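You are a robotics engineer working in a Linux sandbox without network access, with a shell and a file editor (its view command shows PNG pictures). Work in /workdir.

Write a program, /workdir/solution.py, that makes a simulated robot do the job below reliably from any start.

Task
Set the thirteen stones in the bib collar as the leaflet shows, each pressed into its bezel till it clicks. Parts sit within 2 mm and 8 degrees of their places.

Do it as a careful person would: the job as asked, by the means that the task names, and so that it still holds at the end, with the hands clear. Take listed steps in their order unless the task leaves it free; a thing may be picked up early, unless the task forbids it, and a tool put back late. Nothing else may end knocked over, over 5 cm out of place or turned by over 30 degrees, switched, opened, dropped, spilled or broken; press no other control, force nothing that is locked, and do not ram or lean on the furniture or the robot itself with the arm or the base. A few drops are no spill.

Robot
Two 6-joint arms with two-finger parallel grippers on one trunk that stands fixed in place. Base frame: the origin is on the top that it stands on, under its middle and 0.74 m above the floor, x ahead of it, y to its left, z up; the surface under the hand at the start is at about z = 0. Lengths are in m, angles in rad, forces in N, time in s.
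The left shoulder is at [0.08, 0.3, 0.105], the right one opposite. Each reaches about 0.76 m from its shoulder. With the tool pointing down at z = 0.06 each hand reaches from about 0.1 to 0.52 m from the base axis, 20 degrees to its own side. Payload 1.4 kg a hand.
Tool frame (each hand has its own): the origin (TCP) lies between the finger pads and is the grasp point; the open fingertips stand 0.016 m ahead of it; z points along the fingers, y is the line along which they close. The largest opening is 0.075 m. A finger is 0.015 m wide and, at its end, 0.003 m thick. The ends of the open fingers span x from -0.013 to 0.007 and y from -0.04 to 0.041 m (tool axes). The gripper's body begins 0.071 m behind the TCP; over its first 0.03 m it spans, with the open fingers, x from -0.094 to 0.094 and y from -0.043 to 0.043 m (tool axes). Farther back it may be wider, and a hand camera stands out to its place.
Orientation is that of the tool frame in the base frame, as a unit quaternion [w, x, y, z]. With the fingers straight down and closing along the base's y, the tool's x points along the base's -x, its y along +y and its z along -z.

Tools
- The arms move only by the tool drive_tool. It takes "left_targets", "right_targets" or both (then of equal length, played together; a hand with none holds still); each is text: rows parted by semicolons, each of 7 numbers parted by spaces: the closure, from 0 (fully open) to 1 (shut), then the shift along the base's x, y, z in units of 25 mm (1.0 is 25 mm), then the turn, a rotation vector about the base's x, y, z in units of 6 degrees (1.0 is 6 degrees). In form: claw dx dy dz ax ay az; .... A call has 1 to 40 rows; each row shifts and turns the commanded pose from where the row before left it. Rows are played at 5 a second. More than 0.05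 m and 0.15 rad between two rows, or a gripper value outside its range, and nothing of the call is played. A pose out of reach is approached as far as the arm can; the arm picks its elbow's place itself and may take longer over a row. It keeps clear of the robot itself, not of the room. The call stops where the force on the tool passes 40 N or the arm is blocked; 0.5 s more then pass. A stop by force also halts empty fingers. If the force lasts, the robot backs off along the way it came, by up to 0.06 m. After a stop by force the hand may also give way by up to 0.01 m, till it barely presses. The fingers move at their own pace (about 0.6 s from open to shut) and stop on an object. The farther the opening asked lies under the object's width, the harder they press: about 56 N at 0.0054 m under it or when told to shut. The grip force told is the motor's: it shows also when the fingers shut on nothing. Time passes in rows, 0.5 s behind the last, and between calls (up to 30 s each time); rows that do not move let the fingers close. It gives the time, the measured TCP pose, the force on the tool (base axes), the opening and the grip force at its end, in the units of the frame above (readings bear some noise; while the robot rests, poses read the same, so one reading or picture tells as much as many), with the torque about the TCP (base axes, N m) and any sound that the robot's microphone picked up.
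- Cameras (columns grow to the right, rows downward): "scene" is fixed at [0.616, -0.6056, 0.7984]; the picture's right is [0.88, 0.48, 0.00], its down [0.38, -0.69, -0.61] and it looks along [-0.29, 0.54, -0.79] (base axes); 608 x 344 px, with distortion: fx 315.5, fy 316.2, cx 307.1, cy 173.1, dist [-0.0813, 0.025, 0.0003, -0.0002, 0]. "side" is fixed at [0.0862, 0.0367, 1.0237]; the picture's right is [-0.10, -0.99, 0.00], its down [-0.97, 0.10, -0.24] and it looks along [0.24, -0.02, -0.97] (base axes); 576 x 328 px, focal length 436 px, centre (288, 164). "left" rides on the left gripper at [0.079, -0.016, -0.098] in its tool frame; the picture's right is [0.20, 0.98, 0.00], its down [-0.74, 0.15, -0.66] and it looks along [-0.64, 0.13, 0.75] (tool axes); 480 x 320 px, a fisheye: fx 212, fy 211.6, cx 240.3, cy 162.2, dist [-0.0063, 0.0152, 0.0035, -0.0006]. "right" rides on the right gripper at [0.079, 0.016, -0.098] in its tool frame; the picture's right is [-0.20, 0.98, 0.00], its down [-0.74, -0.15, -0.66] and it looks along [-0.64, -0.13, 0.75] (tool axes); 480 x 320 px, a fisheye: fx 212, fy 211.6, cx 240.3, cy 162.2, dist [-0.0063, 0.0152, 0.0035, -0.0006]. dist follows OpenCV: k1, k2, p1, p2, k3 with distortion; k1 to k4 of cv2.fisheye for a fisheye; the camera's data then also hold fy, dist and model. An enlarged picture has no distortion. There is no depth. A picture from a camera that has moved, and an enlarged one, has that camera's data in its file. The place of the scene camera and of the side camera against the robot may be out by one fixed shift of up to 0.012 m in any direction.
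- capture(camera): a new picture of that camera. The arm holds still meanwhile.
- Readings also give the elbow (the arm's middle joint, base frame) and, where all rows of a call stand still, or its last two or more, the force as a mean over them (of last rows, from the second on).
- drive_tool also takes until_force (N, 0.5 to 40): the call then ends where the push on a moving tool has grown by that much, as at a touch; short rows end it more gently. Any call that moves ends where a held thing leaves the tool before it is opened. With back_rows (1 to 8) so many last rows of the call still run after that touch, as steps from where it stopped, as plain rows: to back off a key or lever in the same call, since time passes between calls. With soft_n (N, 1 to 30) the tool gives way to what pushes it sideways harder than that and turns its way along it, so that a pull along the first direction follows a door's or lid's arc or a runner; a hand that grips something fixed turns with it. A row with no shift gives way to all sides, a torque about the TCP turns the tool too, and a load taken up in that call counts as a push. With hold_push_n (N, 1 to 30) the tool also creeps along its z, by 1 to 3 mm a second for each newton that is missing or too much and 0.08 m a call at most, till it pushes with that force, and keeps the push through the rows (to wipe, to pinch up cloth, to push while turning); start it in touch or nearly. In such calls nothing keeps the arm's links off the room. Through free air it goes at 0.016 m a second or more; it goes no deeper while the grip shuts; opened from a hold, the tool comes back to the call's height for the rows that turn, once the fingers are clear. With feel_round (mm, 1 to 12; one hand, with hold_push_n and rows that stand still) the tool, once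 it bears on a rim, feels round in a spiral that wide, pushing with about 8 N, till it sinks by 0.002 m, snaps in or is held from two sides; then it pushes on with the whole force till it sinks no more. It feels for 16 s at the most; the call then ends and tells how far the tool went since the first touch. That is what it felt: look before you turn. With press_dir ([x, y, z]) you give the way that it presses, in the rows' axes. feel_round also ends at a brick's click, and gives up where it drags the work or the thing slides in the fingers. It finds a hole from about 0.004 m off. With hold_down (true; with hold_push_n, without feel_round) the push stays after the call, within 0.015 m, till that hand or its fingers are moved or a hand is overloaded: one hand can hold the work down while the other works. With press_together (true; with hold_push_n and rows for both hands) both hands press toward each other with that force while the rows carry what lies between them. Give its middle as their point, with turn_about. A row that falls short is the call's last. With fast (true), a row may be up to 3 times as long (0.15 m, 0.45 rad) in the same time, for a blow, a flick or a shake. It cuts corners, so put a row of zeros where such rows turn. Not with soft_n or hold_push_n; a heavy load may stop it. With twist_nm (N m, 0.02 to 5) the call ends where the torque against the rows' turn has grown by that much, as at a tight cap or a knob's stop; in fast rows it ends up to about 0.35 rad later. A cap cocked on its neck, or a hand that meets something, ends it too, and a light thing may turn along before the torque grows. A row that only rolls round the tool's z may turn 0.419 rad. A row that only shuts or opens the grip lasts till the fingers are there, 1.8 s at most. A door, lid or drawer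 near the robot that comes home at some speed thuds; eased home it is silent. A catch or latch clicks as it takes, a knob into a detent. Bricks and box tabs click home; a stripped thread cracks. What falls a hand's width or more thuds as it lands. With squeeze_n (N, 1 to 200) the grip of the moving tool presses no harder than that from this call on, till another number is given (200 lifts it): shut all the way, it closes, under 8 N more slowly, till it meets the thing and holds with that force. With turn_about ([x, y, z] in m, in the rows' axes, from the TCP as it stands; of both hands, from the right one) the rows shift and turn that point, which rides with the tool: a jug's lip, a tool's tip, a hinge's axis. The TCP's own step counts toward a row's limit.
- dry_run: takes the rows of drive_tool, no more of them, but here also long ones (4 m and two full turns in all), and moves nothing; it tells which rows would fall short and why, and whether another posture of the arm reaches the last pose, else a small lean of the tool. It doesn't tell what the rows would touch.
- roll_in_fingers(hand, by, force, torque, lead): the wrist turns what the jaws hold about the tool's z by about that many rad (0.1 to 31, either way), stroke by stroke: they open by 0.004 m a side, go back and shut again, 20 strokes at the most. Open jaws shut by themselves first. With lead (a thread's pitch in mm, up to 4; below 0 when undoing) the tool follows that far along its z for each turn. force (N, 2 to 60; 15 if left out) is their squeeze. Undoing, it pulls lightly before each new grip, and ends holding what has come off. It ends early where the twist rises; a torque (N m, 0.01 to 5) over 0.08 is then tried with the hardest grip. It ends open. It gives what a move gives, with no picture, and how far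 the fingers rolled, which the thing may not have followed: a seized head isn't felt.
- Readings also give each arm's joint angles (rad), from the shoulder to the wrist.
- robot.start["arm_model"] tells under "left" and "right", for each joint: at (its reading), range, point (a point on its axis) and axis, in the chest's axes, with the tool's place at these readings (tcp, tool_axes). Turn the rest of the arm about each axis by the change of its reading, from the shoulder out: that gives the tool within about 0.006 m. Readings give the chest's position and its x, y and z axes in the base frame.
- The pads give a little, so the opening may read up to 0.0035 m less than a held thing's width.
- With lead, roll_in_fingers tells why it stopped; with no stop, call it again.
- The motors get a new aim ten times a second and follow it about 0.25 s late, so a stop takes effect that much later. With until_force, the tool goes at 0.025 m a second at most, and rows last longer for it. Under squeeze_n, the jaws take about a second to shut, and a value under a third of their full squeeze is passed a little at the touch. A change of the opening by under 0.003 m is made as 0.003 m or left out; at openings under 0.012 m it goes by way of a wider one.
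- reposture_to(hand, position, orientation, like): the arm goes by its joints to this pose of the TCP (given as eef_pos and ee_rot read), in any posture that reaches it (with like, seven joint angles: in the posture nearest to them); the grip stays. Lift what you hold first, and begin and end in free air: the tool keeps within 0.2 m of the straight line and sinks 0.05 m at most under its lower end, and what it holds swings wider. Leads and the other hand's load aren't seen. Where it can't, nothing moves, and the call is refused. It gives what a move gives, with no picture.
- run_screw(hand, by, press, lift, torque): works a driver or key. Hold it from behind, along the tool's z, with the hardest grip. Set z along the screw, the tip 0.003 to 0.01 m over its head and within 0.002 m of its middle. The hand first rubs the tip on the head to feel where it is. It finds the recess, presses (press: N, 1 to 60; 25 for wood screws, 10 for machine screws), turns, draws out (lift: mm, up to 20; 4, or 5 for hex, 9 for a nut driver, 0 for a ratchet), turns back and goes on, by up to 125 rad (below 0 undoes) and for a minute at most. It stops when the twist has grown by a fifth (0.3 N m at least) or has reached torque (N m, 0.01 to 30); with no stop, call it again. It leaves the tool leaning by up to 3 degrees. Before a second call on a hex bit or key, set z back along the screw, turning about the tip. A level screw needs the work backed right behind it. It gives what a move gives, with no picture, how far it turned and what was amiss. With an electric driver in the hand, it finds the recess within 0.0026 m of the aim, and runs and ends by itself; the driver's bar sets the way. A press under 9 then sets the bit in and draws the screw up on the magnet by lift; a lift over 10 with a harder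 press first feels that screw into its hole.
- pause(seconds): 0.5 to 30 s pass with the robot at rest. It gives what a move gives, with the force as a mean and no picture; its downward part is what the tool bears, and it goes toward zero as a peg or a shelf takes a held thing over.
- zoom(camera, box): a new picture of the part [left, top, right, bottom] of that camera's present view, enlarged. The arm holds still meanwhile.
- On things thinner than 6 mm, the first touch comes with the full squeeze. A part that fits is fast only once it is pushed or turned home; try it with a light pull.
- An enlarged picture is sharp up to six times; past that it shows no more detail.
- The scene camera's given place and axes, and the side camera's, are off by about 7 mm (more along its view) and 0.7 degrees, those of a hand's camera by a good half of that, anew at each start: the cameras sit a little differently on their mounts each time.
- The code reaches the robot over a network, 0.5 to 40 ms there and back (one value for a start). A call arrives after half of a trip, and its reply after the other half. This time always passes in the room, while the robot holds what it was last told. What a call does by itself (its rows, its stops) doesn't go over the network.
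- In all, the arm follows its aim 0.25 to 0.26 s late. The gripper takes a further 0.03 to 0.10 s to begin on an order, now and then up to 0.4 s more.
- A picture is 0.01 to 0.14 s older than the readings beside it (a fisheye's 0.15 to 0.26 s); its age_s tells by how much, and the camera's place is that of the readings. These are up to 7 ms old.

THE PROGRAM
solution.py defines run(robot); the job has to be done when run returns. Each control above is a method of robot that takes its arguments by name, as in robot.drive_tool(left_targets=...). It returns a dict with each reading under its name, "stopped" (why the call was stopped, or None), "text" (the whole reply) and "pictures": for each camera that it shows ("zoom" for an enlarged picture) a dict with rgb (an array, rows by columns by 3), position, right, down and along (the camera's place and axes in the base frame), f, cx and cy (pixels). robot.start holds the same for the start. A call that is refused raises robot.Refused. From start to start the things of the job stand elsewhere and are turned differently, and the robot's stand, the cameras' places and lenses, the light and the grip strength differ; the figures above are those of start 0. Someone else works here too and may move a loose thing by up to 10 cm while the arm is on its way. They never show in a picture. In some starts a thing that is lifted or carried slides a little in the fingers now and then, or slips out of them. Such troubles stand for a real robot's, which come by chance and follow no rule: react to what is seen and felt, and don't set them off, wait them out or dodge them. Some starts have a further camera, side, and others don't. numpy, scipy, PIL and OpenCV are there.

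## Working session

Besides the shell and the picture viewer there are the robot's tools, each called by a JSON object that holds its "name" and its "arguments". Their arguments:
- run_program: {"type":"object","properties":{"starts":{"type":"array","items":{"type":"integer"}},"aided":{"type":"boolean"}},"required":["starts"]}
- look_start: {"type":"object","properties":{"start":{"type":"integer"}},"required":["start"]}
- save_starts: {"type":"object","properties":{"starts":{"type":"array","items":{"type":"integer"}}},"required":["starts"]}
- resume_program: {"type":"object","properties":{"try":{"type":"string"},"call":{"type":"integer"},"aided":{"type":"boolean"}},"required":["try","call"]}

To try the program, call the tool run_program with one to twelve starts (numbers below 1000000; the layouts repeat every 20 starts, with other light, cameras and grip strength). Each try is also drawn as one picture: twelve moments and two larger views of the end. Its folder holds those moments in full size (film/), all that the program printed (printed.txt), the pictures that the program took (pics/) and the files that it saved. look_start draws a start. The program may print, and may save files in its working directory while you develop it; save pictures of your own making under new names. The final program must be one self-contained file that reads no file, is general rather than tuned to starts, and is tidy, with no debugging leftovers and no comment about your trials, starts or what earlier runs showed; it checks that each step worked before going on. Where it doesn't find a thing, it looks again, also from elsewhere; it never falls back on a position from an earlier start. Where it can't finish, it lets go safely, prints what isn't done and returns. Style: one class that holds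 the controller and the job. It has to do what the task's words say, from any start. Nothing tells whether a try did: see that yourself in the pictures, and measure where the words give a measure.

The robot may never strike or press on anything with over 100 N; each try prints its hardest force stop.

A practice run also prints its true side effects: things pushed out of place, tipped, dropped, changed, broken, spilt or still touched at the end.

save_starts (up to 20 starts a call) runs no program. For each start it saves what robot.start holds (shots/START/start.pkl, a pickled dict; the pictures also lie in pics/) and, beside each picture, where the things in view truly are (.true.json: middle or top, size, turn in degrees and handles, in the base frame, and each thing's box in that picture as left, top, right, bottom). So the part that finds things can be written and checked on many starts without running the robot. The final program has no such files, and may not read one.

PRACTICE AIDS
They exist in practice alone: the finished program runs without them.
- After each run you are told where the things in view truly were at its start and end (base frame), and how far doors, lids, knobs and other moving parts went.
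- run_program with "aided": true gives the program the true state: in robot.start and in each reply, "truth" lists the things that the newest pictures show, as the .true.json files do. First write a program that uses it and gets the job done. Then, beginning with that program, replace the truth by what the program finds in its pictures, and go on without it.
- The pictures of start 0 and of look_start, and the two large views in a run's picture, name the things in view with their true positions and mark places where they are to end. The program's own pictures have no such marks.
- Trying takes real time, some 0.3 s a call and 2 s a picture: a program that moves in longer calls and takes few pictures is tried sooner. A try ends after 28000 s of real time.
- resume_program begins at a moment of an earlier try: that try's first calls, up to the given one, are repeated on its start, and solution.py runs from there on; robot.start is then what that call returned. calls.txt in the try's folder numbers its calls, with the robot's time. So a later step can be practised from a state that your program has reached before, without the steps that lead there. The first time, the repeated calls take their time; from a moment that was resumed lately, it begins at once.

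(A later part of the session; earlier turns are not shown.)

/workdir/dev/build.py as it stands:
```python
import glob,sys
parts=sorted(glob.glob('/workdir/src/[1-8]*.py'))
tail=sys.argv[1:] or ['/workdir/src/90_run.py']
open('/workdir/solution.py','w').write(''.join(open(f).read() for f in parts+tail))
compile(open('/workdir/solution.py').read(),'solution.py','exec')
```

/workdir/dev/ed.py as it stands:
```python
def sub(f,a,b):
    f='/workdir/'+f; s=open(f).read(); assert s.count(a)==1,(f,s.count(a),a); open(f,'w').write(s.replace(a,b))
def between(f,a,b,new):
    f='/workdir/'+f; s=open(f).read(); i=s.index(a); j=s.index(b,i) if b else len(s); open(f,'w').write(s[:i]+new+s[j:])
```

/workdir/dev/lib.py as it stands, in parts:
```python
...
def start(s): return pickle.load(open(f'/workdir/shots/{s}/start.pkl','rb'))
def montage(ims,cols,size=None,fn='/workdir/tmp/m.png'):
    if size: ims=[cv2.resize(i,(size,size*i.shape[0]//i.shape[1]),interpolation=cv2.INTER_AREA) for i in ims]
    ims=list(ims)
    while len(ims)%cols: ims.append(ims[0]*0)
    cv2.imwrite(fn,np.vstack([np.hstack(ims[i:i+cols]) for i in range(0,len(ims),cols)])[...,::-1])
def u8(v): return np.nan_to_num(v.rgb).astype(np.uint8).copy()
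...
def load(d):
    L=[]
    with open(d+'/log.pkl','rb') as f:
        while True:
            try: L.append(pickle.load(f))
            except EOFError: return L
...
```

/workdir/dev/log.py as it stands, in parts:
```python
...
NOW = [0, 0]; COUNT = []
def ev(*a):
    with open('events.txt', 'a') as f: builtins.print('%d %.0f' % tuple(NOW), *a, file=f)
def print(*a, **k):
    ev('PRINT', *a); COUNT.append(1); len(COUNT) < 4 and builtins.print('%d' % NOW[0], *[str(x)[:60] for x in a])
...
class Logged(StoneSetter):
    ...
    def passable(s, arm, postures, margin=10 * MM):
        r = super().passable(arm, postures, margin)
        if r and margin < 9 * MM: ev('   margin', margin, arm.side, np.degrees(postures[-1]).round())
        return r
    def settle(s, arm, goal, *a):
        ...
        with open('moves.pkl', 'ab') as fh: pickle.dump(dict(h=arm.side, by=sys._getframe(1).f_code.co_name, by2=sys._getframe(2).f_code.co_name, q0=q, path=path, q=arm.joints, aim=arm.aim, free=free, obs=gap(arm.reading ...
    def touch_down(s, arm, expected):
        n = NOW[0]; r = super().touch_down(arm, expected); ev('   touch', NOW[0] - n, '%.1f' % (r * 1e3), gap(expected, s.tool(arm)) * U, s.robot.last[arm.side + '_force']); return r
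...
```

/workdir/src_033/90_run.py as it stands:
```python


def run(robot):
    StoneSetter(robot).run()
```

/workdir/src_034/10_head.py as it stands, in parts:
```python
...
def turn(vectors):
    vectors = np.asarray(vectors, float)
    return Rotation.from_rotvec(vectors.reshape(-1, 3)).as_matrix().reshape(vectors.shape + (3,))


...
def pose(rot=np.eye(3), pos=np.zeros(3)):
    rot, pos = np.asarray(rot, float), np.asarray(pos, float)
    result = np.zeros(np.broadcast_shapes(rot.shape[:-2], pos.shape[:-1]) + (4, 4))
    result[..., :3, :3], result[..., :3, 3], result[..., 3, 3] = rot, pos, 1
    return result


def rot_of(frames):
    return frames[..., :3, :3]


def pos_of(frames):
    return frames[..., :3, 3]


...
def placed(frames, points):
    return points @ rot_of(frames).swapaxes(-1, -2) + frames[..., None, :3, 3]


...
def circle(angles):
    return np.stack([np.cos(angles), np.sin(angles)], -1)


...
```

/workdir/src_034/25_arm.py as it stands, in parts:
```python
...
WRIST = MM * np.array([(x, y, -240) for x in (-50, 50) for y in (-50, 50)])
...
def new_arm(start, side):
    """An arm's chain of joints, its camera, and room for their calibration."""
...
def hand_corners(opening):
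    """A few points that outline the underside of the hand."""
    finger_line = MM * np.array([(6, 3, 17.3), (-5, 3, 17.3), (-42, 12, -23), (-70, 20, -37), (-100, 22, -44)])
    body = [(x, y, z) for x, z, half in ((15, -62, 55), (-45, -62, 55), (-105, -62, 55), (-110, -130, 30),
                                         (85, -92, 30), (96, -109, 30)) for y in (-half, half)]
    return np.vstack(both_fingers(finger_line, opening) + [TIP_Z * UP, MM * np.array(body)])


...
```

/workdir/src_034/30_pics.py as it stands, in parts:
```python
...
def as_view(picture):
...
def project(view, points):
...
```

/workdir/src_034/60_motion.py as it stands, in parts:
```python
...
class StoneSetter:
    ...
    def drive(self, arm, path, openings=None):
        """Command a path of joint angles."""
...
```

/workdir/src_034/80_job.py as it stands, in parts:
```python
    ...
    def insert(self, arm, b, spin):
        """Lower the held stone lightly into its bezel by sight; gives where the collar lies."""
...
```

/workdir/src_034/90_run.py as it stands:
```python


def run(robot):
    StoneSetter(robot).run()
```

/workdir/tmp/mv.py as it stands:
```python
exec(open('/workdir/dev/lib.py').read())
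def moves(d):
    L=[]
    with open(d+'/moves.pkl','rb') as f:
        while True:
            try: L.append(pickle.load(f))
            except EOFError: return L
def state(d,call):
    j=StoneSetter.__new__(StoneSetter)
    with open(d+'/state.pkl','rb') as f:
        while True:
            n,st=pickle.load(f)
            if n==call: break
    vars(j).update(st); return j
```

```bash
cd /workdir; grep "   !" runs/02[89]_*/events.txt runs/03[0-3]_*/events.txt | sed 's/runs.//; s/.events.txt//; s/; the commanded.*//' | cut -c1-190; grep -H "blocked\|short" runs/034*/printed.txt | cut -c1-170
cat > tmp/near.py <<'E'
exec(open('/workdir/dev/lib.py').read())
import glob,json
for s in range(20):
    T={}
    for f in glob.glob(f'/workdir/shots/{s}/pics/*.true.json')+glob.glob(f'/workdir/shots/{s}/*.true.json'):
        d=json.load(open(f))
        d=d if isinstance(d,list) else d.get('things',d)
        for t in d:
            if 'stone' in t['name']: T[tuple(np.round(t['centre'],3))]=t
    st=start(s); arms=[new_arm(st,h) for h in ('left','right')]
    P=np.array(list(T))[:,:2]
    D=np.array([norm(P-a.points[0,:2],axis=1) for a in arms]).min(0)
    o=np.argsort(D)[:2]
    print(s,len(P),arms[0].points[0,:2].round(3),[(P[i].tolist(),round(D[i],3)) for i in o],'mast',norm(P,axis=1).min().round(3),'far',D.max().round(3))
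print(arms[0].points, arms[0].axes, arms[0].tool, np.degrees(arms[0].start), np.degrees(arms[0].limits))
E
python3 tmp/near.py
```

```text
029_start11:233 388    ! drive_tool None ["row 6 (row 6: the arm would meet the robot's body; short by 0.034 m and 0.122 rad)"]
029_start11:260 428    ! drive_tool stopped in row 11 (right hand): the arm was blocked
029_start11:605 946    ! drive_tool None ["row 7 (row 7: the arm would meet the robot's body; short by 0.006 m and 0.0 rad)"]
030_start22:392 610    ! drive_tool stopped in row 1 (right hand): the force on the tool passed its limit at 40 N (the readings are from after the stop)
031_start15:1100 1735    ! drive_tool stopped in row 8 (right hand): the force on the tool passed its limit at 40 N (the readings are from after the stop)
031_start18:1028 1540    ! drive_tool None ["row 3 (row 3: the arm would meet the robot's body; short by 0.004 m and 0.0 rad)"]
031_start18:1056 1581    ! drive_tool stopped in row 12 (right hand): the arm was blocked
031_start18:1160 1724    ! drive_tool None ['row 5 (row 5: the arm would meet the other arm; short by 0.016 m and 0.017 rad)']
031_start18:1163 1728    ! drive_tool None ['row 5 (row 5: the arm would meet the other arm; short by 0.008 m and 0.017 rad)']
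031_start18:1281 1910    ! drive_tool stopped in row 12 (right hand): the force on the tool passed its limit at 40 N (the readings are from after the stop)
031_start18:1385 2052    ! drive_tool None ['row 5 (row 5: the arm would meet the other arm; short by 0.015 m and 0.017 rad)']
031_start18:1388 2056    ! drive_tool None ['row 6 (row 6: the arm would meet the other arm; short by 0.037 m and 0.052 rad)']
031_start18:1389 2057    ! drive_tool None ["row 4 (row 4: the arm would meet the robot's body; short by 0.014 m and 0.017 rad)"]
031_start18:1390 2058    ! drive_tool None ["row 1 (row 1: the arm would meet the robot's body; short by 0.012 m and 0.017 rad)"]
031_start18:1391 2059    ! drive_tool None ["row 1 (row 1: the arm would meet the robot's body; short by 0.014 m and 0.017 rad)"]
031_start5:551 811    ! drive_tool stopped in row 3 (left hand): the held thing left the tool
031_start5:676 989    ! drive_tool None ["row 9 (row 9: the arm would meet the robot's body; short by 0.025 m and 0.105 rad)"]
031_start5:679 994    ! drive_tool None ["row 9 (row 9: the arm would meet the robot's body; short by 0.007 m and 0.035 rad)"]
031_start5:688 999    ! drive_tool None ["row 9 (row 9: the arm would meet the robot's body; short by 0.011 m and 0.035 rad)"]
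031_start5:691 1004    ! drive_tool None ["row 10 (row 10: the arm would meet the robot's body; short by 0.008 m and 0.035 rad)"]
031_start5:694 1008    ! drive_tool None ["row 9 (row 9: the arm would meet the robot's body; short by 0.013 m and 0.052 rad)"]
031_start5:709 1013    ! drive_tool None ["row 9 (row 9: the arm would meet the robot's body; short by 0.007 m and 0.017 rad)"]
031_start5:718 1018    ! drive_tool None ["row 9 (row 9: the arm would meet the robot's body; short by 0.01 m and 0.035 rad)"]
031_start5:727 1023    ! drive_tool None ["row 9 (row 9: the arm would meet the robot's body; short by 0.01 m and 0.035 rad)"]
031_start5:736 1028    ! drive_tool None ["row 10 (row 10: the arm would meet the robot's body; short by 0.027 m and 0.105 rad)"]
031_start5:745 1033    ! drive_tool None ["row 10 (row 10: the arm would meet the robot's body; short by 0.016 m and 0.052 rad)"]
031_start5:748 1038    ! drive_tool None ["row 10 (row 10: the arm would meet the robot's body; short by 0.014 m and 0.052 rad)"]
031_start5:757 1043    ! drive_tool None ["row 10 (row 10: the arm would meet the robot's body; short by 0.005 m and 0.017 rad)"]
031_start5:766 1048    ! drive_tool None ["row 10 (row 10: the arm would meet the robot's body; short by 0.028 m and 0.105 rad)"]
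031_start5:769 1053    ! drive_tool None ["row 10 (row 10: the arm would meet the robot's body; short by 0.01 m and 0.035 rad)"]
031_start5:772 1058    ! drive_tool None ["row 10 (row 10: the arm would meet the robot's body; short by 0.031 m and 0.105 rad)"]
031_start5:781 1063    ! drive_tool None ["row 10 (row 10: the arm would meet the robot's body; short by 0.01 m and 0.035 rad)"]
031_start5:784 1068    ! drive_tool None ["row 10 (row 10: the arm would meet the robot's body; short by 0.023 m and 0.07 rad)"]
031_start5:787 1073    ! drive_tool None ["row 10 (row 10: the arm would meet the robot's body; short by 0.018 m and 0.052 rad)"]
031_start5:802 1078    ! drive_tool None ["row 10 (row 10: the arm would meet the robot's body; short by 0.015 m and 0.052 rad)"]
031_start5:811 1084    ! drive_tool None ["row 10 (row 10: the arm would meet the robot's body; short by 0.006 m and 0.017 rad)"]
031_start5:820 1089    ! drive_tool None ["row 10 (row 10: the arm would meet the robot's body; short by 0.031 m and 0.105 rad)"]
031_start5:829 1094    ! drive_tool None ["row 10 (row 10: the arm would meet the robot's body; short by 0.012 m and 0.035 rad)"]
031_start5:838 1099    ! drive_tool None ["row 10 (row 10: the arm would meet the robot's body; short by 0.023 m and 0.07 rad)"]
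031_start8:642 946    ! drive_tool stopped in row 13 (right hand): the arm was blocked
032_start11:934 1418    ! drive_tool None ["row 6 (row 6: the arm would meet the robot's body; short by 0.007 m and 0.0 rad)"]
032_start13:834 1324    ! drive_tool stopped in row 29 (left hand): the arm was blocked (arm near the other arm)
032_start19:992 1629    ! drive_tool stopped in row 4 (right hand): the held thing left the tool
033_start4:103 212    ! drive_tool stopped in row 30 (left hand): the force on the tool passed its limit at 40 N (the readings are from after the stop)
runs/034_start51/printed.txt:trying again: stopped in row 21 (right hand): the arm was blocked; the commanded pose is now the measured one
runs/034_start51/printed.txt:trying again: the right arm fell short
runs/034_start53/printed.txt:trying again: stopped in row 28 (left hand): the arm was blocked (arm near the other arm); the commanded pose is now the measured one
runs/034_start53/printed.txt:trying again: stopped in row 20 (right hand): the arm was blocked (arm near the robot's body); the commanded pose is now the measured one
runs/034_start53/printed.txt:trying again: the right arm fell short
0 13 [0.06 0.3 ] [([0.197, -0.214], np.float64(0.162)), ([0.2, -0.154], np.float64(0.202))] mast 0.209 far 0.46
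1 13 [0.06 0.3 ] [([0.223, 0.245], np.float64(0.172)), ([0.275, 0.252], np.float64(0.22))] mast 0.182 far 0.428
2 13 [0.06 0.3 ] [([0.18, 0.19], np.float64(0.163)), ([0.231, -0.291], np.float64(0.171))] mast 0.262 far 0.361
3 13 [0.06 0.3 ] [([0.202, -0.16], np.float64(0.199)), ([0.227, 0.159], np.float64(0.219))] mast 0.258 far 0.449
4 13 [0.06 0.3 ] [([0.22, 0.155], np.float64(0.216)), ([0.129, 0.085], np.float64(0.226))] mast 0.131 far 0.607
5 13 [0.06 0.3 ] [([0.184, 0.185], np.float64(0.169)), ([0.23, 0.23], np.float64(0.184))] mast 0.206 far 0.468
6 13 [0.06 0.3 ] [([0.191, -0.192], np.float64(0.17)), ([0.194, -0.153], np.float64(0.199))] mast 0.247 far 0.414
7 13 [0.06 0.3 ] [([0.242, -0.231], np.float64(0.195)), ([0.236, 0.216], np.float64(0.195))] mast 0.133 far 0.439
8 13 [0.06 0.3 ] [([0.226, -0.199], np.float64(0.194)), ([0.217, 0.126], np.float64(0.234))] mast 0.251 far 0.447
9 13 [0.06 0.3 ] [([0.22, 0.216], np.float64(0.181)), ([0.198, -0.154], np.float64(0.201))] mast 0.251 far 0.446
10 13 [0.06 0.3 ] [([0.244, -0.22], np.float64(0.201)), ([0.208, 0.164], np.float64(0.201))] mast 0.122 far 0.424
11 13 [0.06 0.3 ] [([0.207, -0.223], np.float64(0.166)), ([0.235, -0.175], np.float64(0.215))] mast 0.189 far 0.462
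12 13 [0.06 0.3 ] [([0.199, 0.205], np.float64(0.168)), ([0.26, -0.246], np.float64(0.207))] mast 0.223 far 0.483
13 13 [0.06 0.3 ] [([0.149, -0.296], np.float64(0.089)), ([0.193, -0.177], np.float64(0.181))] mast 0.208 far 0.513
14 13 [0.06 0.3 ] [([0.213, -0.26], np.float64(0.158)), ([0.226, 0.284], np.float64(0.167))] mast 0.261 far 0.346
15 13 [0.06 0.3 ] [([0.199, -0.23], np.float64(0.156)), ([0.246, -0.284], np.float64(0.187))] mast 0.19 far 0.44
16 13 [0.06 0.3 ] [([0.189, -0.297], np.float64(0.129)), ([0.196, -0.132], np.float64(0.216))] mast 0.228 far 0.511
17 13 [0.06 0.3 ] [([0.201, -0.257], np.float64(0.148)), ([0.197, -0.137], np.float64(0.213))] mast 0.237 far 0.459
18 13 [0.06 0.3 ] [([0.197, -0.332], np.float64(0.141)), ([0.249, -0.266], np.float64(0.192))] mast 0.294 far 0.47
19 13 [0.06 0.3 ] [([0.19, 0.226], np.float64(0.15)), ([0.217, -0.316], np.float64(0.158))] mast 0.176 far 0.423
[[0.06  0.3   0.064]
 [0.08  0.3   0.105]
 [0.193 0.299 0.344]
 [0.445 0.297 0.354]
 [0.482 0.297 0.279]
 [0.442 0.297 0.245]] [[ 0.     0.    -1.   ]
 [ 0.007  1.     0.   ]
 [ 0.007  1.     0.   ]
 [ 0.007  1.     0.   ]
 [ 1.    -0.007 -0.026]
 [ 0.026  0.005  1.   ]] [[-1.    -0.002 -0.026  0.395]
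 [-0.001  1.    -0.005  0.296]
 [ 0.026 -0.005 -1.     0.115]
 [ 0.     0.     0.     1.   ]] [ 0.41 25.28 76.09 80.09 89.7   0.49] [[-148.  173.]
 [ -88.  118.]
 [   2.  175.]
 [ -88.   88.]
 [   2.  178.]
 [-118.  118.]]
```

```bash
cd /workdir; python3 - <<'E'
import sys; sys.path.insert(0,'dev')
from ed import sub
sub('dev/log.py',"""    def touch_down(s, arm, expected):""","""    def drive(s, arm, path, openings=None):
        q = arm.joints.copy()
        try: super().drive(arm, path, openings)
        except Setback as e:
            f = sys._getframe(1); names = []
            while f and len(names) < 8: names.append(f.f_code.co_name); f = f.f_back
            ev('   !! by', names, arm.side, 'from', np.degrees(q).round(), 'to', np.degrees(path[-1]).round(), 'at', np.degrees(arm.joints).round())
            with open('fails.pkl', 'ab') as fh: pickle.dump(dict(call=NOW[0], h=arm.side, q0=q, path=path, arms=s.arms, board=s.board, why=str(e), text=s.robot.last['text'], by=names), fh)
            if 'slipped' not in str(e) and 'left the tool' not in str(e):
                for c in ('scene', 'side'):
                    if c in s.robot.start['pictures']: s.robot.capture(camera=c)
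            raise
    def touch_down(s, arm, expected):""")
sub('dev/log.py',"""        r = super().passable(arm, postures, margin)
""","""        r = super().passable(arm, postures, margin)
        with open('dry.pkl', 'ab') as fh: pickle.dump(dict(call=NOW[0], h=arm.side, q=[a.joints for a in s.arms], postures=postures, margin=margin, ok=r, text=s.robot.last['text'][:600]), fh)
""")
E
python3 dev/build.py dev/log.py
```

```text
(no output)
```

{"name": "run_program", "arguments": {"starts": [53,51,73,71], "aided": true}}

```text
start 53: the program ran to its end; ended at 1020 s after 818 calls; force stops 0; side effects: none; picture: runs/035_start53/film.png
truly, at the start (base frame, m): teal round stone middle [0.419, -0.246, 0.018], turned 86.0 degrees; teal round stone middle [0.431, 0.104, 0.018], turned 100.0 degrees; teal round stone middle [0.49, -0.298, 0.018], turned -179.0 degrees; teal round stone middle [0.28, 0.231, 0.006], turned 59.0 degrees; red round stone middle [0.359, -0.474, 0.006], turned 44.0 degrees; red round stone middle [0.364, -0.321, 0.018], turned 43.0 degrees; yellow round stone middle [0.482, 0.008, 0.018], turned 88.0 degrees; purple hexagon stone middle [0.149, -0.296, 0.006], turned -121.0 degrees; green drop stone middle [0.312, 0.081, 0.018], turned 61.0 degrees; white oval stone middle [0.445, 0.161, 0.018], turned 44.0 degrees; white oval stone middle [0.197, 0.067, 0.006], turned -19.0 degrees; blue square stone middle [0.344, -0.432, 0.018], turned -81.0 degrees; blue square stone middle [0.193, -0.177, 0.006], turned 151.0 degrees; beige project board middle [0.365, -0.12, 0.009], turned -90.0 degrees; bib collar middle [0.378, -0.12, 0.015], turned -90.0 degrees; leaflet middle [0.636, -0.069, 0.133], turned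 -91.0 degrees
truly, at the end (base frame, m): teal round stone middle [0.348, -0.15, 0.021], turned 115.0 degrees; teal round stone middle [0.349, -0.089, 0.021], turned -122.0 degrees; teal round stone middle [0.391, -0.195, 0.021], turned -75.0 degrees; teal round stone middle [0.391, -0.045, 0.021], turned 46.0 degrees; red round stone middle [0.365, -0.177, 0.021], turned 134.0 degrees; red round stone middle [0.366, -0.063, 0.021], turned 45.0 degrees; yellow round stone middle [0.343, -0.12, 0.021], turned 39.0 degrees; purple hexagon stone middle [0.313, -0.12, 0.021], turned -151.0 degrees; green drop stone middle [0.279, -0.12, 0.021], turned -88.0 degrees; white oval stone middle [0.314, -0.086, 0.021], turned 93.0 degrees; white oval stone middle [0.314, -0.154, 0.021], turned -90.0 degrees; blue square stone middle [0.331, -0.183, 0.021], turned -90.0 degrees; blue square stone middle [0.331, -0.057, 0.021], turned 0.0 degrees; bib collar middle [0.376, -0.12, 0.015], turned -90.0 degrees; beige project board middle [0.365, -0.12, 0.009], turned -90.0 degrees
236 trying again: what looked like a yellow stone has not its shape
239 trying again: the yellow stone is not where it was
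576 trying again: stopped in row 28 (left hand): the arm was blocked (arm near
set 13 clock 1020 real 1506 prints 4

start 51: the program ran to its end; ended at 1051 s after 671 calls; force stops 0; side effects: none; picture: runs/035_start51/film.png
truly, at the start (base frame, m): teal round stone middle [0.49, 0.13, 0.018], turned -142.0 degrees; teal round stone middle [0.34, 0.168, 0.018], turned -116.0 degrees; teal round stone middle [0.402, -0.247, 0.018], turned 75.0 degrees; teal round stone middle [0.187, -0.026, 0.007], turned 81.0 degrees; red round stone middle [0.433, -0.377, 0.006], turned -81.0 degrees; red round stone middle [0.359, -0.192, 0.018], turned 103.0 degrees; yellow round stone middle [0.371, 0.207, 0.018], turned -93.0 degrees; purple hexagon stone middle [0.207, -0.223, 0.011], turned 90.0 degrees; green drop stone middle [0.298, 0.301, 0.018], turned -98.0 degrees; white oval stone middle [0.41, 0.268, 0.018], turned -165.0 degrees; blue square stone middle [0.363, -0.378, 0.006], turned -63.0 degrees; blue square stone middle [0.235, -0.175, 0.018], turned -52.0 degrees; beige project board middle [0.365, -0.02, 0.009], turned -90.0 degrees; bib collar middle [0.378, -0.02, 0.015], turned -90.0 degrees; leaflet middle [0.623, -0.02, 0.133], turned -90.0 degrees
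truly, at the end (base frame, m): teal round stone middle [0.349, 0.011, 0.021], turned 26.0 degrees; teal round stone middle [0.392, 0.055, 0.021], turned -59.0 degrees; teal round stone middle [0.35, -0.051, 0.021], turned 119.0 degrees; teal round stone middle [0.393, -0.095, 0.021], turned 122.0 degrees; red round stone middle [0.367, -0.077, 0.021], turned 8.0 degrees; red round stone middle [0.366, 0.037, 0.021], turned 24.0 degrees; yellow round stone middle [0.344, -0.02, 0.021], turned 152.0 degrees; purple hexagon stone middle [0.314, -0.02, 0.021], turned 30.0 degrees; green drop stone middle [0.28, -0.021, 0.021], turned -91.0 degrees; white oval stone middle [0.314, 0.013, 0.021], turned -87.0 degrees; white oval stone middle [0.315, -0.054, 0.021], turned -88.0 degrees; blue square stone middle [0.333, -0.083, 0.021], turned 1.0 degrees; blue square stone middle [0.331, 0.043, 0.021], turned -89.0 degrees; bib collar middle [0.377, -0.02, 0.015], turned -89.0 degrees; beige project board middle [0.365, -0.02, 0.009], turned -90.0 degrees
266 trying again: no teal stone is in sight
284 trying again: no teal stone is in sight
608 trying again: the right arm fell short
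set 13 clock 1051 real 1422 prints 4

start 73: the program ran to its end; ended at 954 s after 776 calls; force stops 0; side effects: none; picture: runs/035_start73/film.png
truly, at the start (base frame, m): teal round stone middle [0.419, -0.246, 0.018], turned 86.0 degrees; teal round stone middle [0.431, 0.104, 0.018], turned 100.0 degrees; teal round stone middle [0.49, -0.298, 0.018], turned -179.0 degrees; teal round stone middle [0.28, 0.231, 0.006], turned 59.0 degrees; red round stone middle [0.359, -0.474, 0.006], turned 44.0 degrees; red round stone middle [0.364, -0.321, 0.018], turned 43.0 degrees; yellow round stone middle [0.482, 0.008, 0.018], turned 88.0 degrees; purple hexagon stone middle [0.149, -0.296, 0.006], turned -121.0 degrees; green drop stone middle [0.312, 0.081, 0.018], turned 61.0 degrees; white oval stone middle [0.445, 0.161, 0.018], turned 44.0 degrees; white oval stone middle [0.197, 0.067, 0.006], turned -19.0 degrees; blue square stone middle [0.344, -0.432, 0.018], turned -81.0 degrees; blue square stone middle [0.193, -0.177, 0.006], turned 151.0 degrees; beige project board middle [0.365, -0.12, 0.009], turned -90.0 degrees; bib collar middle [0.378, -0.12, 0.015], turned -90.0 degrees; leaflet middle [0.636, -0.069, 0.133], turned -91.0 degrees
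truly, at the end (base frame, m): teal round stone middle [0.351, -0.151, 0.021], turned 99.0 degrees; teal round stone middle [0.351, -0.09, 0.021], turned -123.0 degrees; teal round stone middle [0.393, -0.196, 0.021], turned -73.0 degrees; teal round stone middle [0.394, -0.046, 0.021], turned 44.0 degrees; red round stone middle [0.368, -0.178, 0.021], turned 130.0 degrees; red round stone middle [0.369, -0.064, 0.021], turned 54.0 degrees; yellow round stone middle [0.345, -0.121, 0.021], turned 97.0 degrees; purple hexagon stone middle [0.315, -0.12, 0.021], turned -151.0 degrees; green drop stone middle [0.281, -0.12, 0.021], turned -89.0 degrees; white oval stone middle [0.317, -0.087, 0.021], turned 92.0 degrees; white oval stone middle [0.316, -0.154, 0.021], turned -93.0 degrees; blue square stone middle [0.333, -0.184, 0.021], turned -91.0 degrees; blue square stone middle [0.334, -0.057, 0.021], turned -1.0 degrees; bib collar middle [0.379, -0.121, 0.015], turned -91.0 degrees; beige project board middle [0.365, -0.12, 0.009], turned -90.0 degrees
776 all thirteen stones clicked home
set 13 clock 954 real 1451 prints 1

start 71: the program ran to its end; ended at 920 s after 603 calls; force stops 0; side effects: none; picture: runs/035_start71/film.png
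truly, at the start (base frame, m): teal round stone middle [0.49, 0.13, 0.018], turned -142.0 degrees; teal round stone middle [0.34, 0.168, 0.018], turned -116.0 degrees; teal round stone middle [0.402, -0.247, 0.018], turned 75.0 degrees; teal round stone middle [0.187, -0.026, 0.007], turned 81.0 degrees; red round stone middle [0.433, -0.377, 0.006], turned -81.0 degrees; red round stone middle [0.359, -0.192, 0.018], turned 103.0 degrees; yellow round stone middle [0.371, 0.207, 0.018], turned -93.0 degrees; purple hexagon stone middle [0.207, -0.223, 0.011], turned 90.0 degrees; green drop stone middle [0.298, 0.301, 0.018], turned -98.0 degrees; white oval stone middle [0.41, 0.268, 0.018], turned -165.0 degrees; white oval stone middle [0.23, 0.152, 0.018], turned -111.0 degrees; blue square stone middle [0.363, -0.378, 0.006], turned -63.0 degrees; blue square stone middle [0.235, -0.175, 0.018], turned -52.0 degrees; beige project board middle [0.365, -0.02, 0.009], turned -90.0 degrees; bib collar middle [0.378, -0.02, 0.015], turned -90.0 degrees; leaflet middle [0.623, -0.02, 0.133], turned -90.0 degrees
truly, at the end (base frame, m): teal round stone middle [0.348, 0.009, 0.021], turned 144.0 degrees; teal round stone middle [0.39, 0.055, 0.021], turned 172.0 degrees; teal round stone middle [0.349, -0.052, 0.021], turned 120.0 degrees; teal round stone middle [0.393, -0.095, 0.021], turned 140.0 degrees; red round stone middle [0.367, -0.078, 0.021], turned 9.0 degrees; red round stone middle [0.365, 0.036, 0.021], turned 27.0 degrees; yellow round stone middle [0.343, -0.021, 0.021], turned 146.0 degrees; purple hexagon stone middle [0.313, -0.022, 0.021], turned 31.0 degrees; green drop stone middle [0.279, -0.023, 0.021], turned -90.0 degrees; white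 oval stone middle [0.313, 0.012, 0.021], turned -93.0 degrees; white oval stone middle [0.315, -0.056, 0.021], turned -88.0 degrees; blue square stone middle [0.332, -0.085, 0.021], turned 1.0 degrees; blue square stone middle [0.33, 0.041, 0.021], turned -89.0 degrees; bib collar middle [0.376, -0.021, 0.015], turned -89.0 degrees; beige project board middle [0.365, -0.02, 0.009], turned -90.0 degrees
479 trying again: what looked like a green stone has not its shape
482 trying again: the green stone is not where it was
536 trying again: the right arm fell short
set 13 clock 920 real 1294 prints 4
```

```bash
cd /workdir
grep -h -A1 "   !" runs/035*/events.txt | cut -c1-330; ls runs/035*/pics/*s[ci][ed][ne]*.png
```

```text
606 963    ! drive_tool None ["row 6 (row 6: the arm would meet the robot's body; short by 0.01 m and 0.0 rad)"]
606 963    !! by ['follow', 'follow', 'lower', 'touch_down', 'touch_down', 'pick', 'pick', 'fetch'] right from [ 39. -45. 151.  49. 106.  34.] to [ 43. -43. 160.  39. 110.  39.] at [ 43. -45. 156.  45. 110.  38.]
608 963   picked w 32.8 sup [0.94] off [0. 0. 0.]
--
574 917    ! drive_tool stopped in row 28 (left hand): the arm was blocked (arm near the other arm); the commanded pose is now the measured one []
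574 917    !! by ['follow', 'follow', 'travel', 'go_to_best', 'view_stone', '<genexpr>', 'inspect', 'inspect'] left from [-13.  -3. 100.  85.  88.  -1.] to [ 77.  39.  84.  11.  74. -14.] at [ 76.  37.  81.  17.  74. -13.]
576 917  inspect [ 155.2 -304.6    6. ] tilt 0 worth [] err [ 6.2 -8.6 -0. ] yaw -29 truetilt 0
--
534 829    ! drive_tool None ["row 7 (row 7: the arm would meet the robot's body; short by 0.003 m and 0.0 rad)"]
534 829    !! by ['follow', 'follow', 'lower', 'settle', 'settle', 'pick', 'pick', 'fetch'] right from [ 43. -43. 155.  44. 111.  40.] to [ 42. -44. 157.  42. 109.  38.] at [ 41. -46. 156.  43. 109.  38.]
536 829    settle 3 [-0.6  1.6 -2.6 -0.2  0.1  0.1]
runs/035_start51/pics/000_scene.png
runs/035_start51/pics/000_side.png
runs/035_start51/pics/021_scene.png
runs/035_start51/pics/022_side.png
runs/035_start51/pics/657_scene.png
runs/035_start51/pics/658_side.png
runs/035_start53/pics/000_scene.png
runs/035_start53/pics/000_side.png
runs/035_start53/pics/021_scene.png
runs/035_start53/pics/625_scene.png
runs/035_start53/pics/626_side.png
runs/035_start71/pics/000_scene.png
runs/035_start71/pics/000_side.png
runs/035_start71/pics/021_scene.png
runs/035_start71/pics/585_scene.png
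runs/035_start71/pics/586_side.png
runs/035_start73/pics/000_scene.png
runs/035_start73/pics/000_side.png
runs/035_start73/pics/021_scene.png
```

```bash
cd /workdir; python3 - <<'E'
exec(open('/workdir/dev/lib.py').read())
ims=[cv2.resize(cv2.imread(f)[...,::-1],(760,430),interpolation=cv2.INTER_CUBIC) for f in ['runs/035_start53/pics/625_scene.png','runs/035_start53/pics/626_side.png','runs/035_start51/pics/657_scene.png','runs/035_start51/pics/658_side.png']]
montage(ims,2)
E
```

```text
(no output)
```

View /workdir/tmp/m.png

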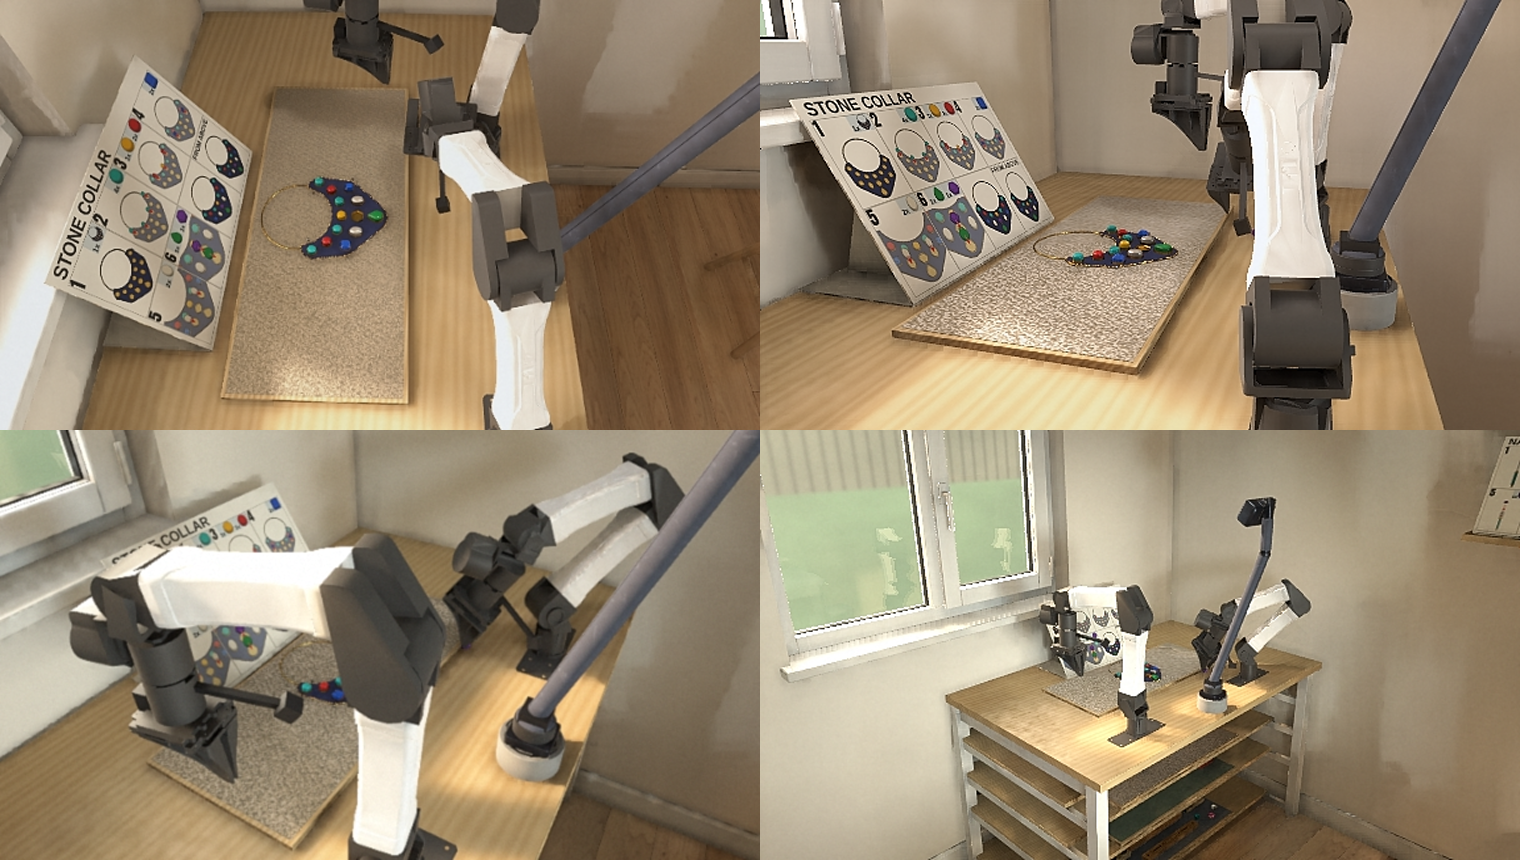

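```bash
cd /workdir; cat src/30_pics.py | sed -n 1,60p; cat runs/035_start53/pics/625_scene.json; python3 - <<'E'
exec(open('/workdir/tmp/mv.py').read())
def stream(f):
    L=[]
    with open(f,'rb') as h:
        while True:
            try: L.append(pickle.load(h))
            except EOFError: return L
D=stream('runs/035_start53/dry.pkl')
for d in [d for d in D if not d['ok']][:4]: print(d['call'],d['h'],np.degrees(d['postures'][-1]).round(),d['text'][:500])
import glob
for r in sorted(glob.glob('runs/03[35]_*')):
    st=stream(r+'/state.pkl')[0][1]
    print(r,[np.degrees(a.errors[:6]).round(1) for a in st['arms']],(st['arms'][0].errors[6:9]-st['arms'][1].errors[6:9])*1e3,st['arms'][1].errors[6:9]*1e3)
E
```

```text
# ---------------------------------------------------------------- pictures

def as_view(picture):
    axes = np.array([picture["right"], picture["down"], picture["along"]]).T
    return Record(rgb=np.asarray(picture["rgb"], np.float32), model=picture.get("model"),
                  pose=pose(Rotation.from_matrix(axes).as_matrix(), picture["position"]),
                  focal=np.array([picture["f"], picture.get("fy", picture["f"])], float),
                  centre=np.array([picture["cx"], picture["cy"]], float),
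                  dist=np.array(picture.get("dist", np.zeros(4)), float))


def posed(view, camera):
    return Record(**{**vars(view), "pose": camera})


def project(view, points):
    local = (points - pos_of(view.pose)) @ rot_of(view.pose)
    k = view.dist
    if view.model == "fisheye":
        off = np.hypot(local[..., :1], local[..., 1:2]) + 1e-12
        t = np.arctan2(off, local[..., 2:])
        flat = local[..., :2] / off * t * (1 + k[0] * t**2 + k[1] * t**4 + k[2] * t**6 + k[3] * t**8)
    else:
        flat = local[..., :2] / np.maximum(local[..., 2:], 1e-4)
        if view.model:
            r2 = np.minimum((flat**2).sum(-1, keepdims=True), 4.0)
            flat = flat * (1 + k[0] * r2 + k[1] * r2**2)
    return flat * view.focal + view.centre


def sample(image, pixels):
    """Image values at pixel places; NaN outside the picture."""
    at = np.clip(pixels, -1e4, 1e4).astype(np.float32)
    return cv2.remap(image, at[..., 0], at[..., 1], cv2.INTER_LINEAR, borderValue=(np.nan,) * 4)


def blurred(image, sigma):
    return cv2.GaussianBlur(image, (0, 0), sigma)


def blueness(rgb):
    return np.log((rgb[..., 2] + 8) / (rgb[..., 0] + 8))


def chroma(rgb):
    red, green, blue = np.moveaxis(np.log(rgb + 8), -1, 0)
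    return np.stack([(red - blue) / 2**0.5, (2 * green - red - blue) / 6**0.5], -1)


def hull_mask(shape, outlines):
    """One over the convex hull of each set of pixels, zero elsewhere."""
    mask = np.zeros(shape[:2], np.uint8)
    for pixels in outlines:
        hull = cv2.convexHull(np.round(16 * np.clip(pixels, -1e4, 1e4)).astype(np.int32))
        cv2.fillConvexPoly(mask, hull, 255, cv2.LINE_AA, 4)
    return mask.astype(np.float32) / 255


def without(view, solids):
{"position": [0.2583, 0.4087, 0.8888], "right": [-0.9997, -0.0247, 0.0], "down": [-0.0211, 0.8518, -0.5235], "along": [0.0129, -0.5233, -0.852], "f": 430.4, "cx": 307.1, "cy": 173.1, "fy": 431.4, "dist": [-0.0813, 0.025, 0.0003, -0.0002, 0], "model": "radial", "age_s": 0.04}368 right [ 81.  -6. 145.  52. 115. -68.] right hand would fall short: row 25, 31 (row 25: the arm would meet the robot's body; short by 0.005 m and 0.0 rad; another posture of the arm reaches the last pose)
372 right [ 81.  -6. 145.  52. 115. -68.] right hand would fall short: row 31 (row 31: the arm would meet the robot's body; short by 0.004 m and 0.0 rad; another posture of the arm reaches the last pose)
569 right [ -1.  -2. 131.  73.  90.   1.] right hand would fall short: row 19 (row 19: the arm would meet the robot's body; short by 0.011 m and 0.0 rad; another posture of the arm reaches the last pose)
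570 right [  7.  -2. 131.  73.  92.  -5.] right hand would fall short: row 16, 17 (row 16: the arm would meet the robot's body; short by 0.004 m and 0.0 rad; another posture of the arm reaches the last pose)
runs/033_start1 [array([-0. , -0.4,  0.7,  0.3,  0.6,  0.9]), array([ 0. , -0.3,  1.3, -2.1,  1.8, -1.6])] [ 6.246 -3.208 -6.519] [-13.281   0.851   6.437]
runs/033_start10 [array([-0. , -0.1,  0.8,  4.2, -0.2, -1.1]), array([-0. ,  0.8,  0.8, -6.1, -0.9,  1.9])] [43.428  1.051 -6.585] [-9.635  3.522  4.344]
runs/033_start14 [array([-0. , -0.2,  0.6, -0.5,  0.6, -1.1]), array([-0. , -0. ,  0.8, -0.8, -2.3,  1.3])] [-0.368  1.587 -0.284] [-12.157   2.051  -0.74 ]
runs/033_start2 [array([-0. ,  0.2,  0.7,  0.2,  0.9, -2.2]), array([-0. ,  0.2,  0.3,  0.1, -1.1,  3.3])] [1.719 1.794 1.056] [ 2.549 -4.981  0.49 ]
runs/033_start4 [array([ 0. , -0.2,  0.3,  2.3,  0.5,  0.8]), array([ 0. , -0.3,  0.9,  2.9, -0.1, -2.3])] [-7.59   3.061  1.397] [20.14  35.998 -3.042]
runs/033_start6 [array([ 0. ,  0. ,  1. ,  2. ,  1.6, -0.5]), array([-0. ,  0.1,  1.2,  1.6, -2. ,  0.1])] [0.626 4.557 1.905] [ 11.073 -25.823  -0.364]
runs/035_start51 [array([-0. ,  0.1,  0.7, -0.8, -2.3, -0.1]), array([ 0. , -0.2,  0.7,  0.5,  2.6,  1.6])] [-4.872  1.681 -0.916] [8.528 5.07  2.19 ]
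runs/035_start53 [array([ 0. , -0.5,  0.5, -1.8,  1.3,  0.9]), array([-0. ,  0.5,  0.9, -2.1, -0.3,  0.1])] [-2.411 -0.072  0.851] [ 4.467 -5.466  2.199]
runs/035_start71 [array([-0. , -0.6,  1.1, -0.8, -2.1, -0.7]), array([ 0. , -0.6,  0.8,  0.4,  2.6,  1.1])] [-6.498 -0.546  0.109] [11.267  6.632 -0.91 ]
runs/035_start73 [array([ 0. , -0.2,  0.1, -1.6,  1.4,  0.4]), array([-0. ,  0.8,  0.9, -2.4, -0.3, -0.2])] [-1.9    0.818 -1.053] [-7.606  4.345  3.387]
```

```bash
cd /workdir; cat > tmp/caps.py <<'E'
exec(open('/workdir/tmp/mv.py').read())
def stream(f):
    L=[]
    with open(f,'rb') as h:
        while True:
            try: L.append(pickle.load(h))
            except EOFError: return L
def link_frames(arm, joints):
    rots = turn(arm.axes * (joints - arm.start)[..., None])
    links = pose(rots, arm.points - (rots @ arm.points[..., None])[..., 0])
    return np.stack(list(itertools.accumulate(np.moveaxis(links, -3, 0), np.matmul)), -3)
def skel(arm,q):
    F=link_frames(arm,q+arm.errors[:6]); return placed(F,arm.points[:,None])[...,0,:], F[...,5,:,:]@arm.tool
def pic(f):
    d=json.load(open(f+'.json')); d['rgb']=cv2.imread(f+'.png')[...,::-1]; return as_view(d)
def draw(v,P,R,k=2.5,col=(255,0,0),im=None):
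    if im is None: im=cv2.resize(u8(v),None,fx=k,fy=k,interpolation=cv2.INTER_CUBIC)
    px=(project(v,P)+.5)*k-.5; z=((P-pos_of(v.pose))@rot_of(v.pose))[:,2]
    for p,r in zip(px,np.broadcast_to(R,len(P))*v.focal[0]*k/z):
        if abs(p).max()<5000: cv2.circle(im,tuple(np.round(p).astype(int).tolist()),max(2,int(r)),col,1,cv2.LINE_AA)
    return im
E
python3 - <<'E'
exec(open('/workdir/tmp/caps.py').read())
F=stream('runs/035_start53/fails.pkl')[0]
ims=[]
for n in ('625_scene','626_side'):
    v=pic('runs/035_start53/pics/'+n); im=None
    for a in F['arms']:
        S,T=skel(a,a.joints); print(a.side,S.round(3),pos_of(T))
        im=draw(v,S,.033,im=im); im=draw(v,placed(T,np.vstack([hand_corners(.075),WRIST])),0,col=(0,255,0),im=im)
    im=draw(v,np.array([(0,0,z) for z in (0,.05,.1,.2,.3,.4,.5)]),.02,col=(0,255,255),im=im)
    ims.append(cv2.resize(im,(1400,790)))
montage(ims,1)
E
```

```text
left [[ 0.06   0.3    0.064]
 [ 0.065  0.281  0.105]
 [ 0.104  0.13   0.319]
 [ 0.165 -0.107  0.259]
 [ 0.185 -0.186  0.238]
 [ 0.176 -0.186  0.186]] [ 0.171 -0.256  0.066]
right [[ 0.06  -0.3    0.064]
 [ 0.08  -0.304  0.105]
 [ 0.069 -0.302  0.369]
 [ 0.315 -0.353  0.391]
 [ 0.353 -0.361  0.317]
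 [ 0.314 -0.353  0.282]] [ 0.268 -0.344  0.152]
left [[ 0.06   0.3    0.064]
 [ 0.065  0.281  0.105]
 [ 0.104  0.13   0.319]
 [ 0.165 -0.107  0.259]
 [ 0.185 -0.186  0.238]
 [ 0.176 -0.186  0.186]] [ 0.171 -0.256  0.066]
right [[ 0.06  -0.3    0.064]
 [ 0.08  -0.304  0.105]
 [ 0.069 -0.302  0.369]
 [ 0.315 -0.353  0.391]
 [ 0.353 -0.361  0.317]
 [ 0.314 -0.353  0.282]] [ 0.268 -0.344  0.152]
```

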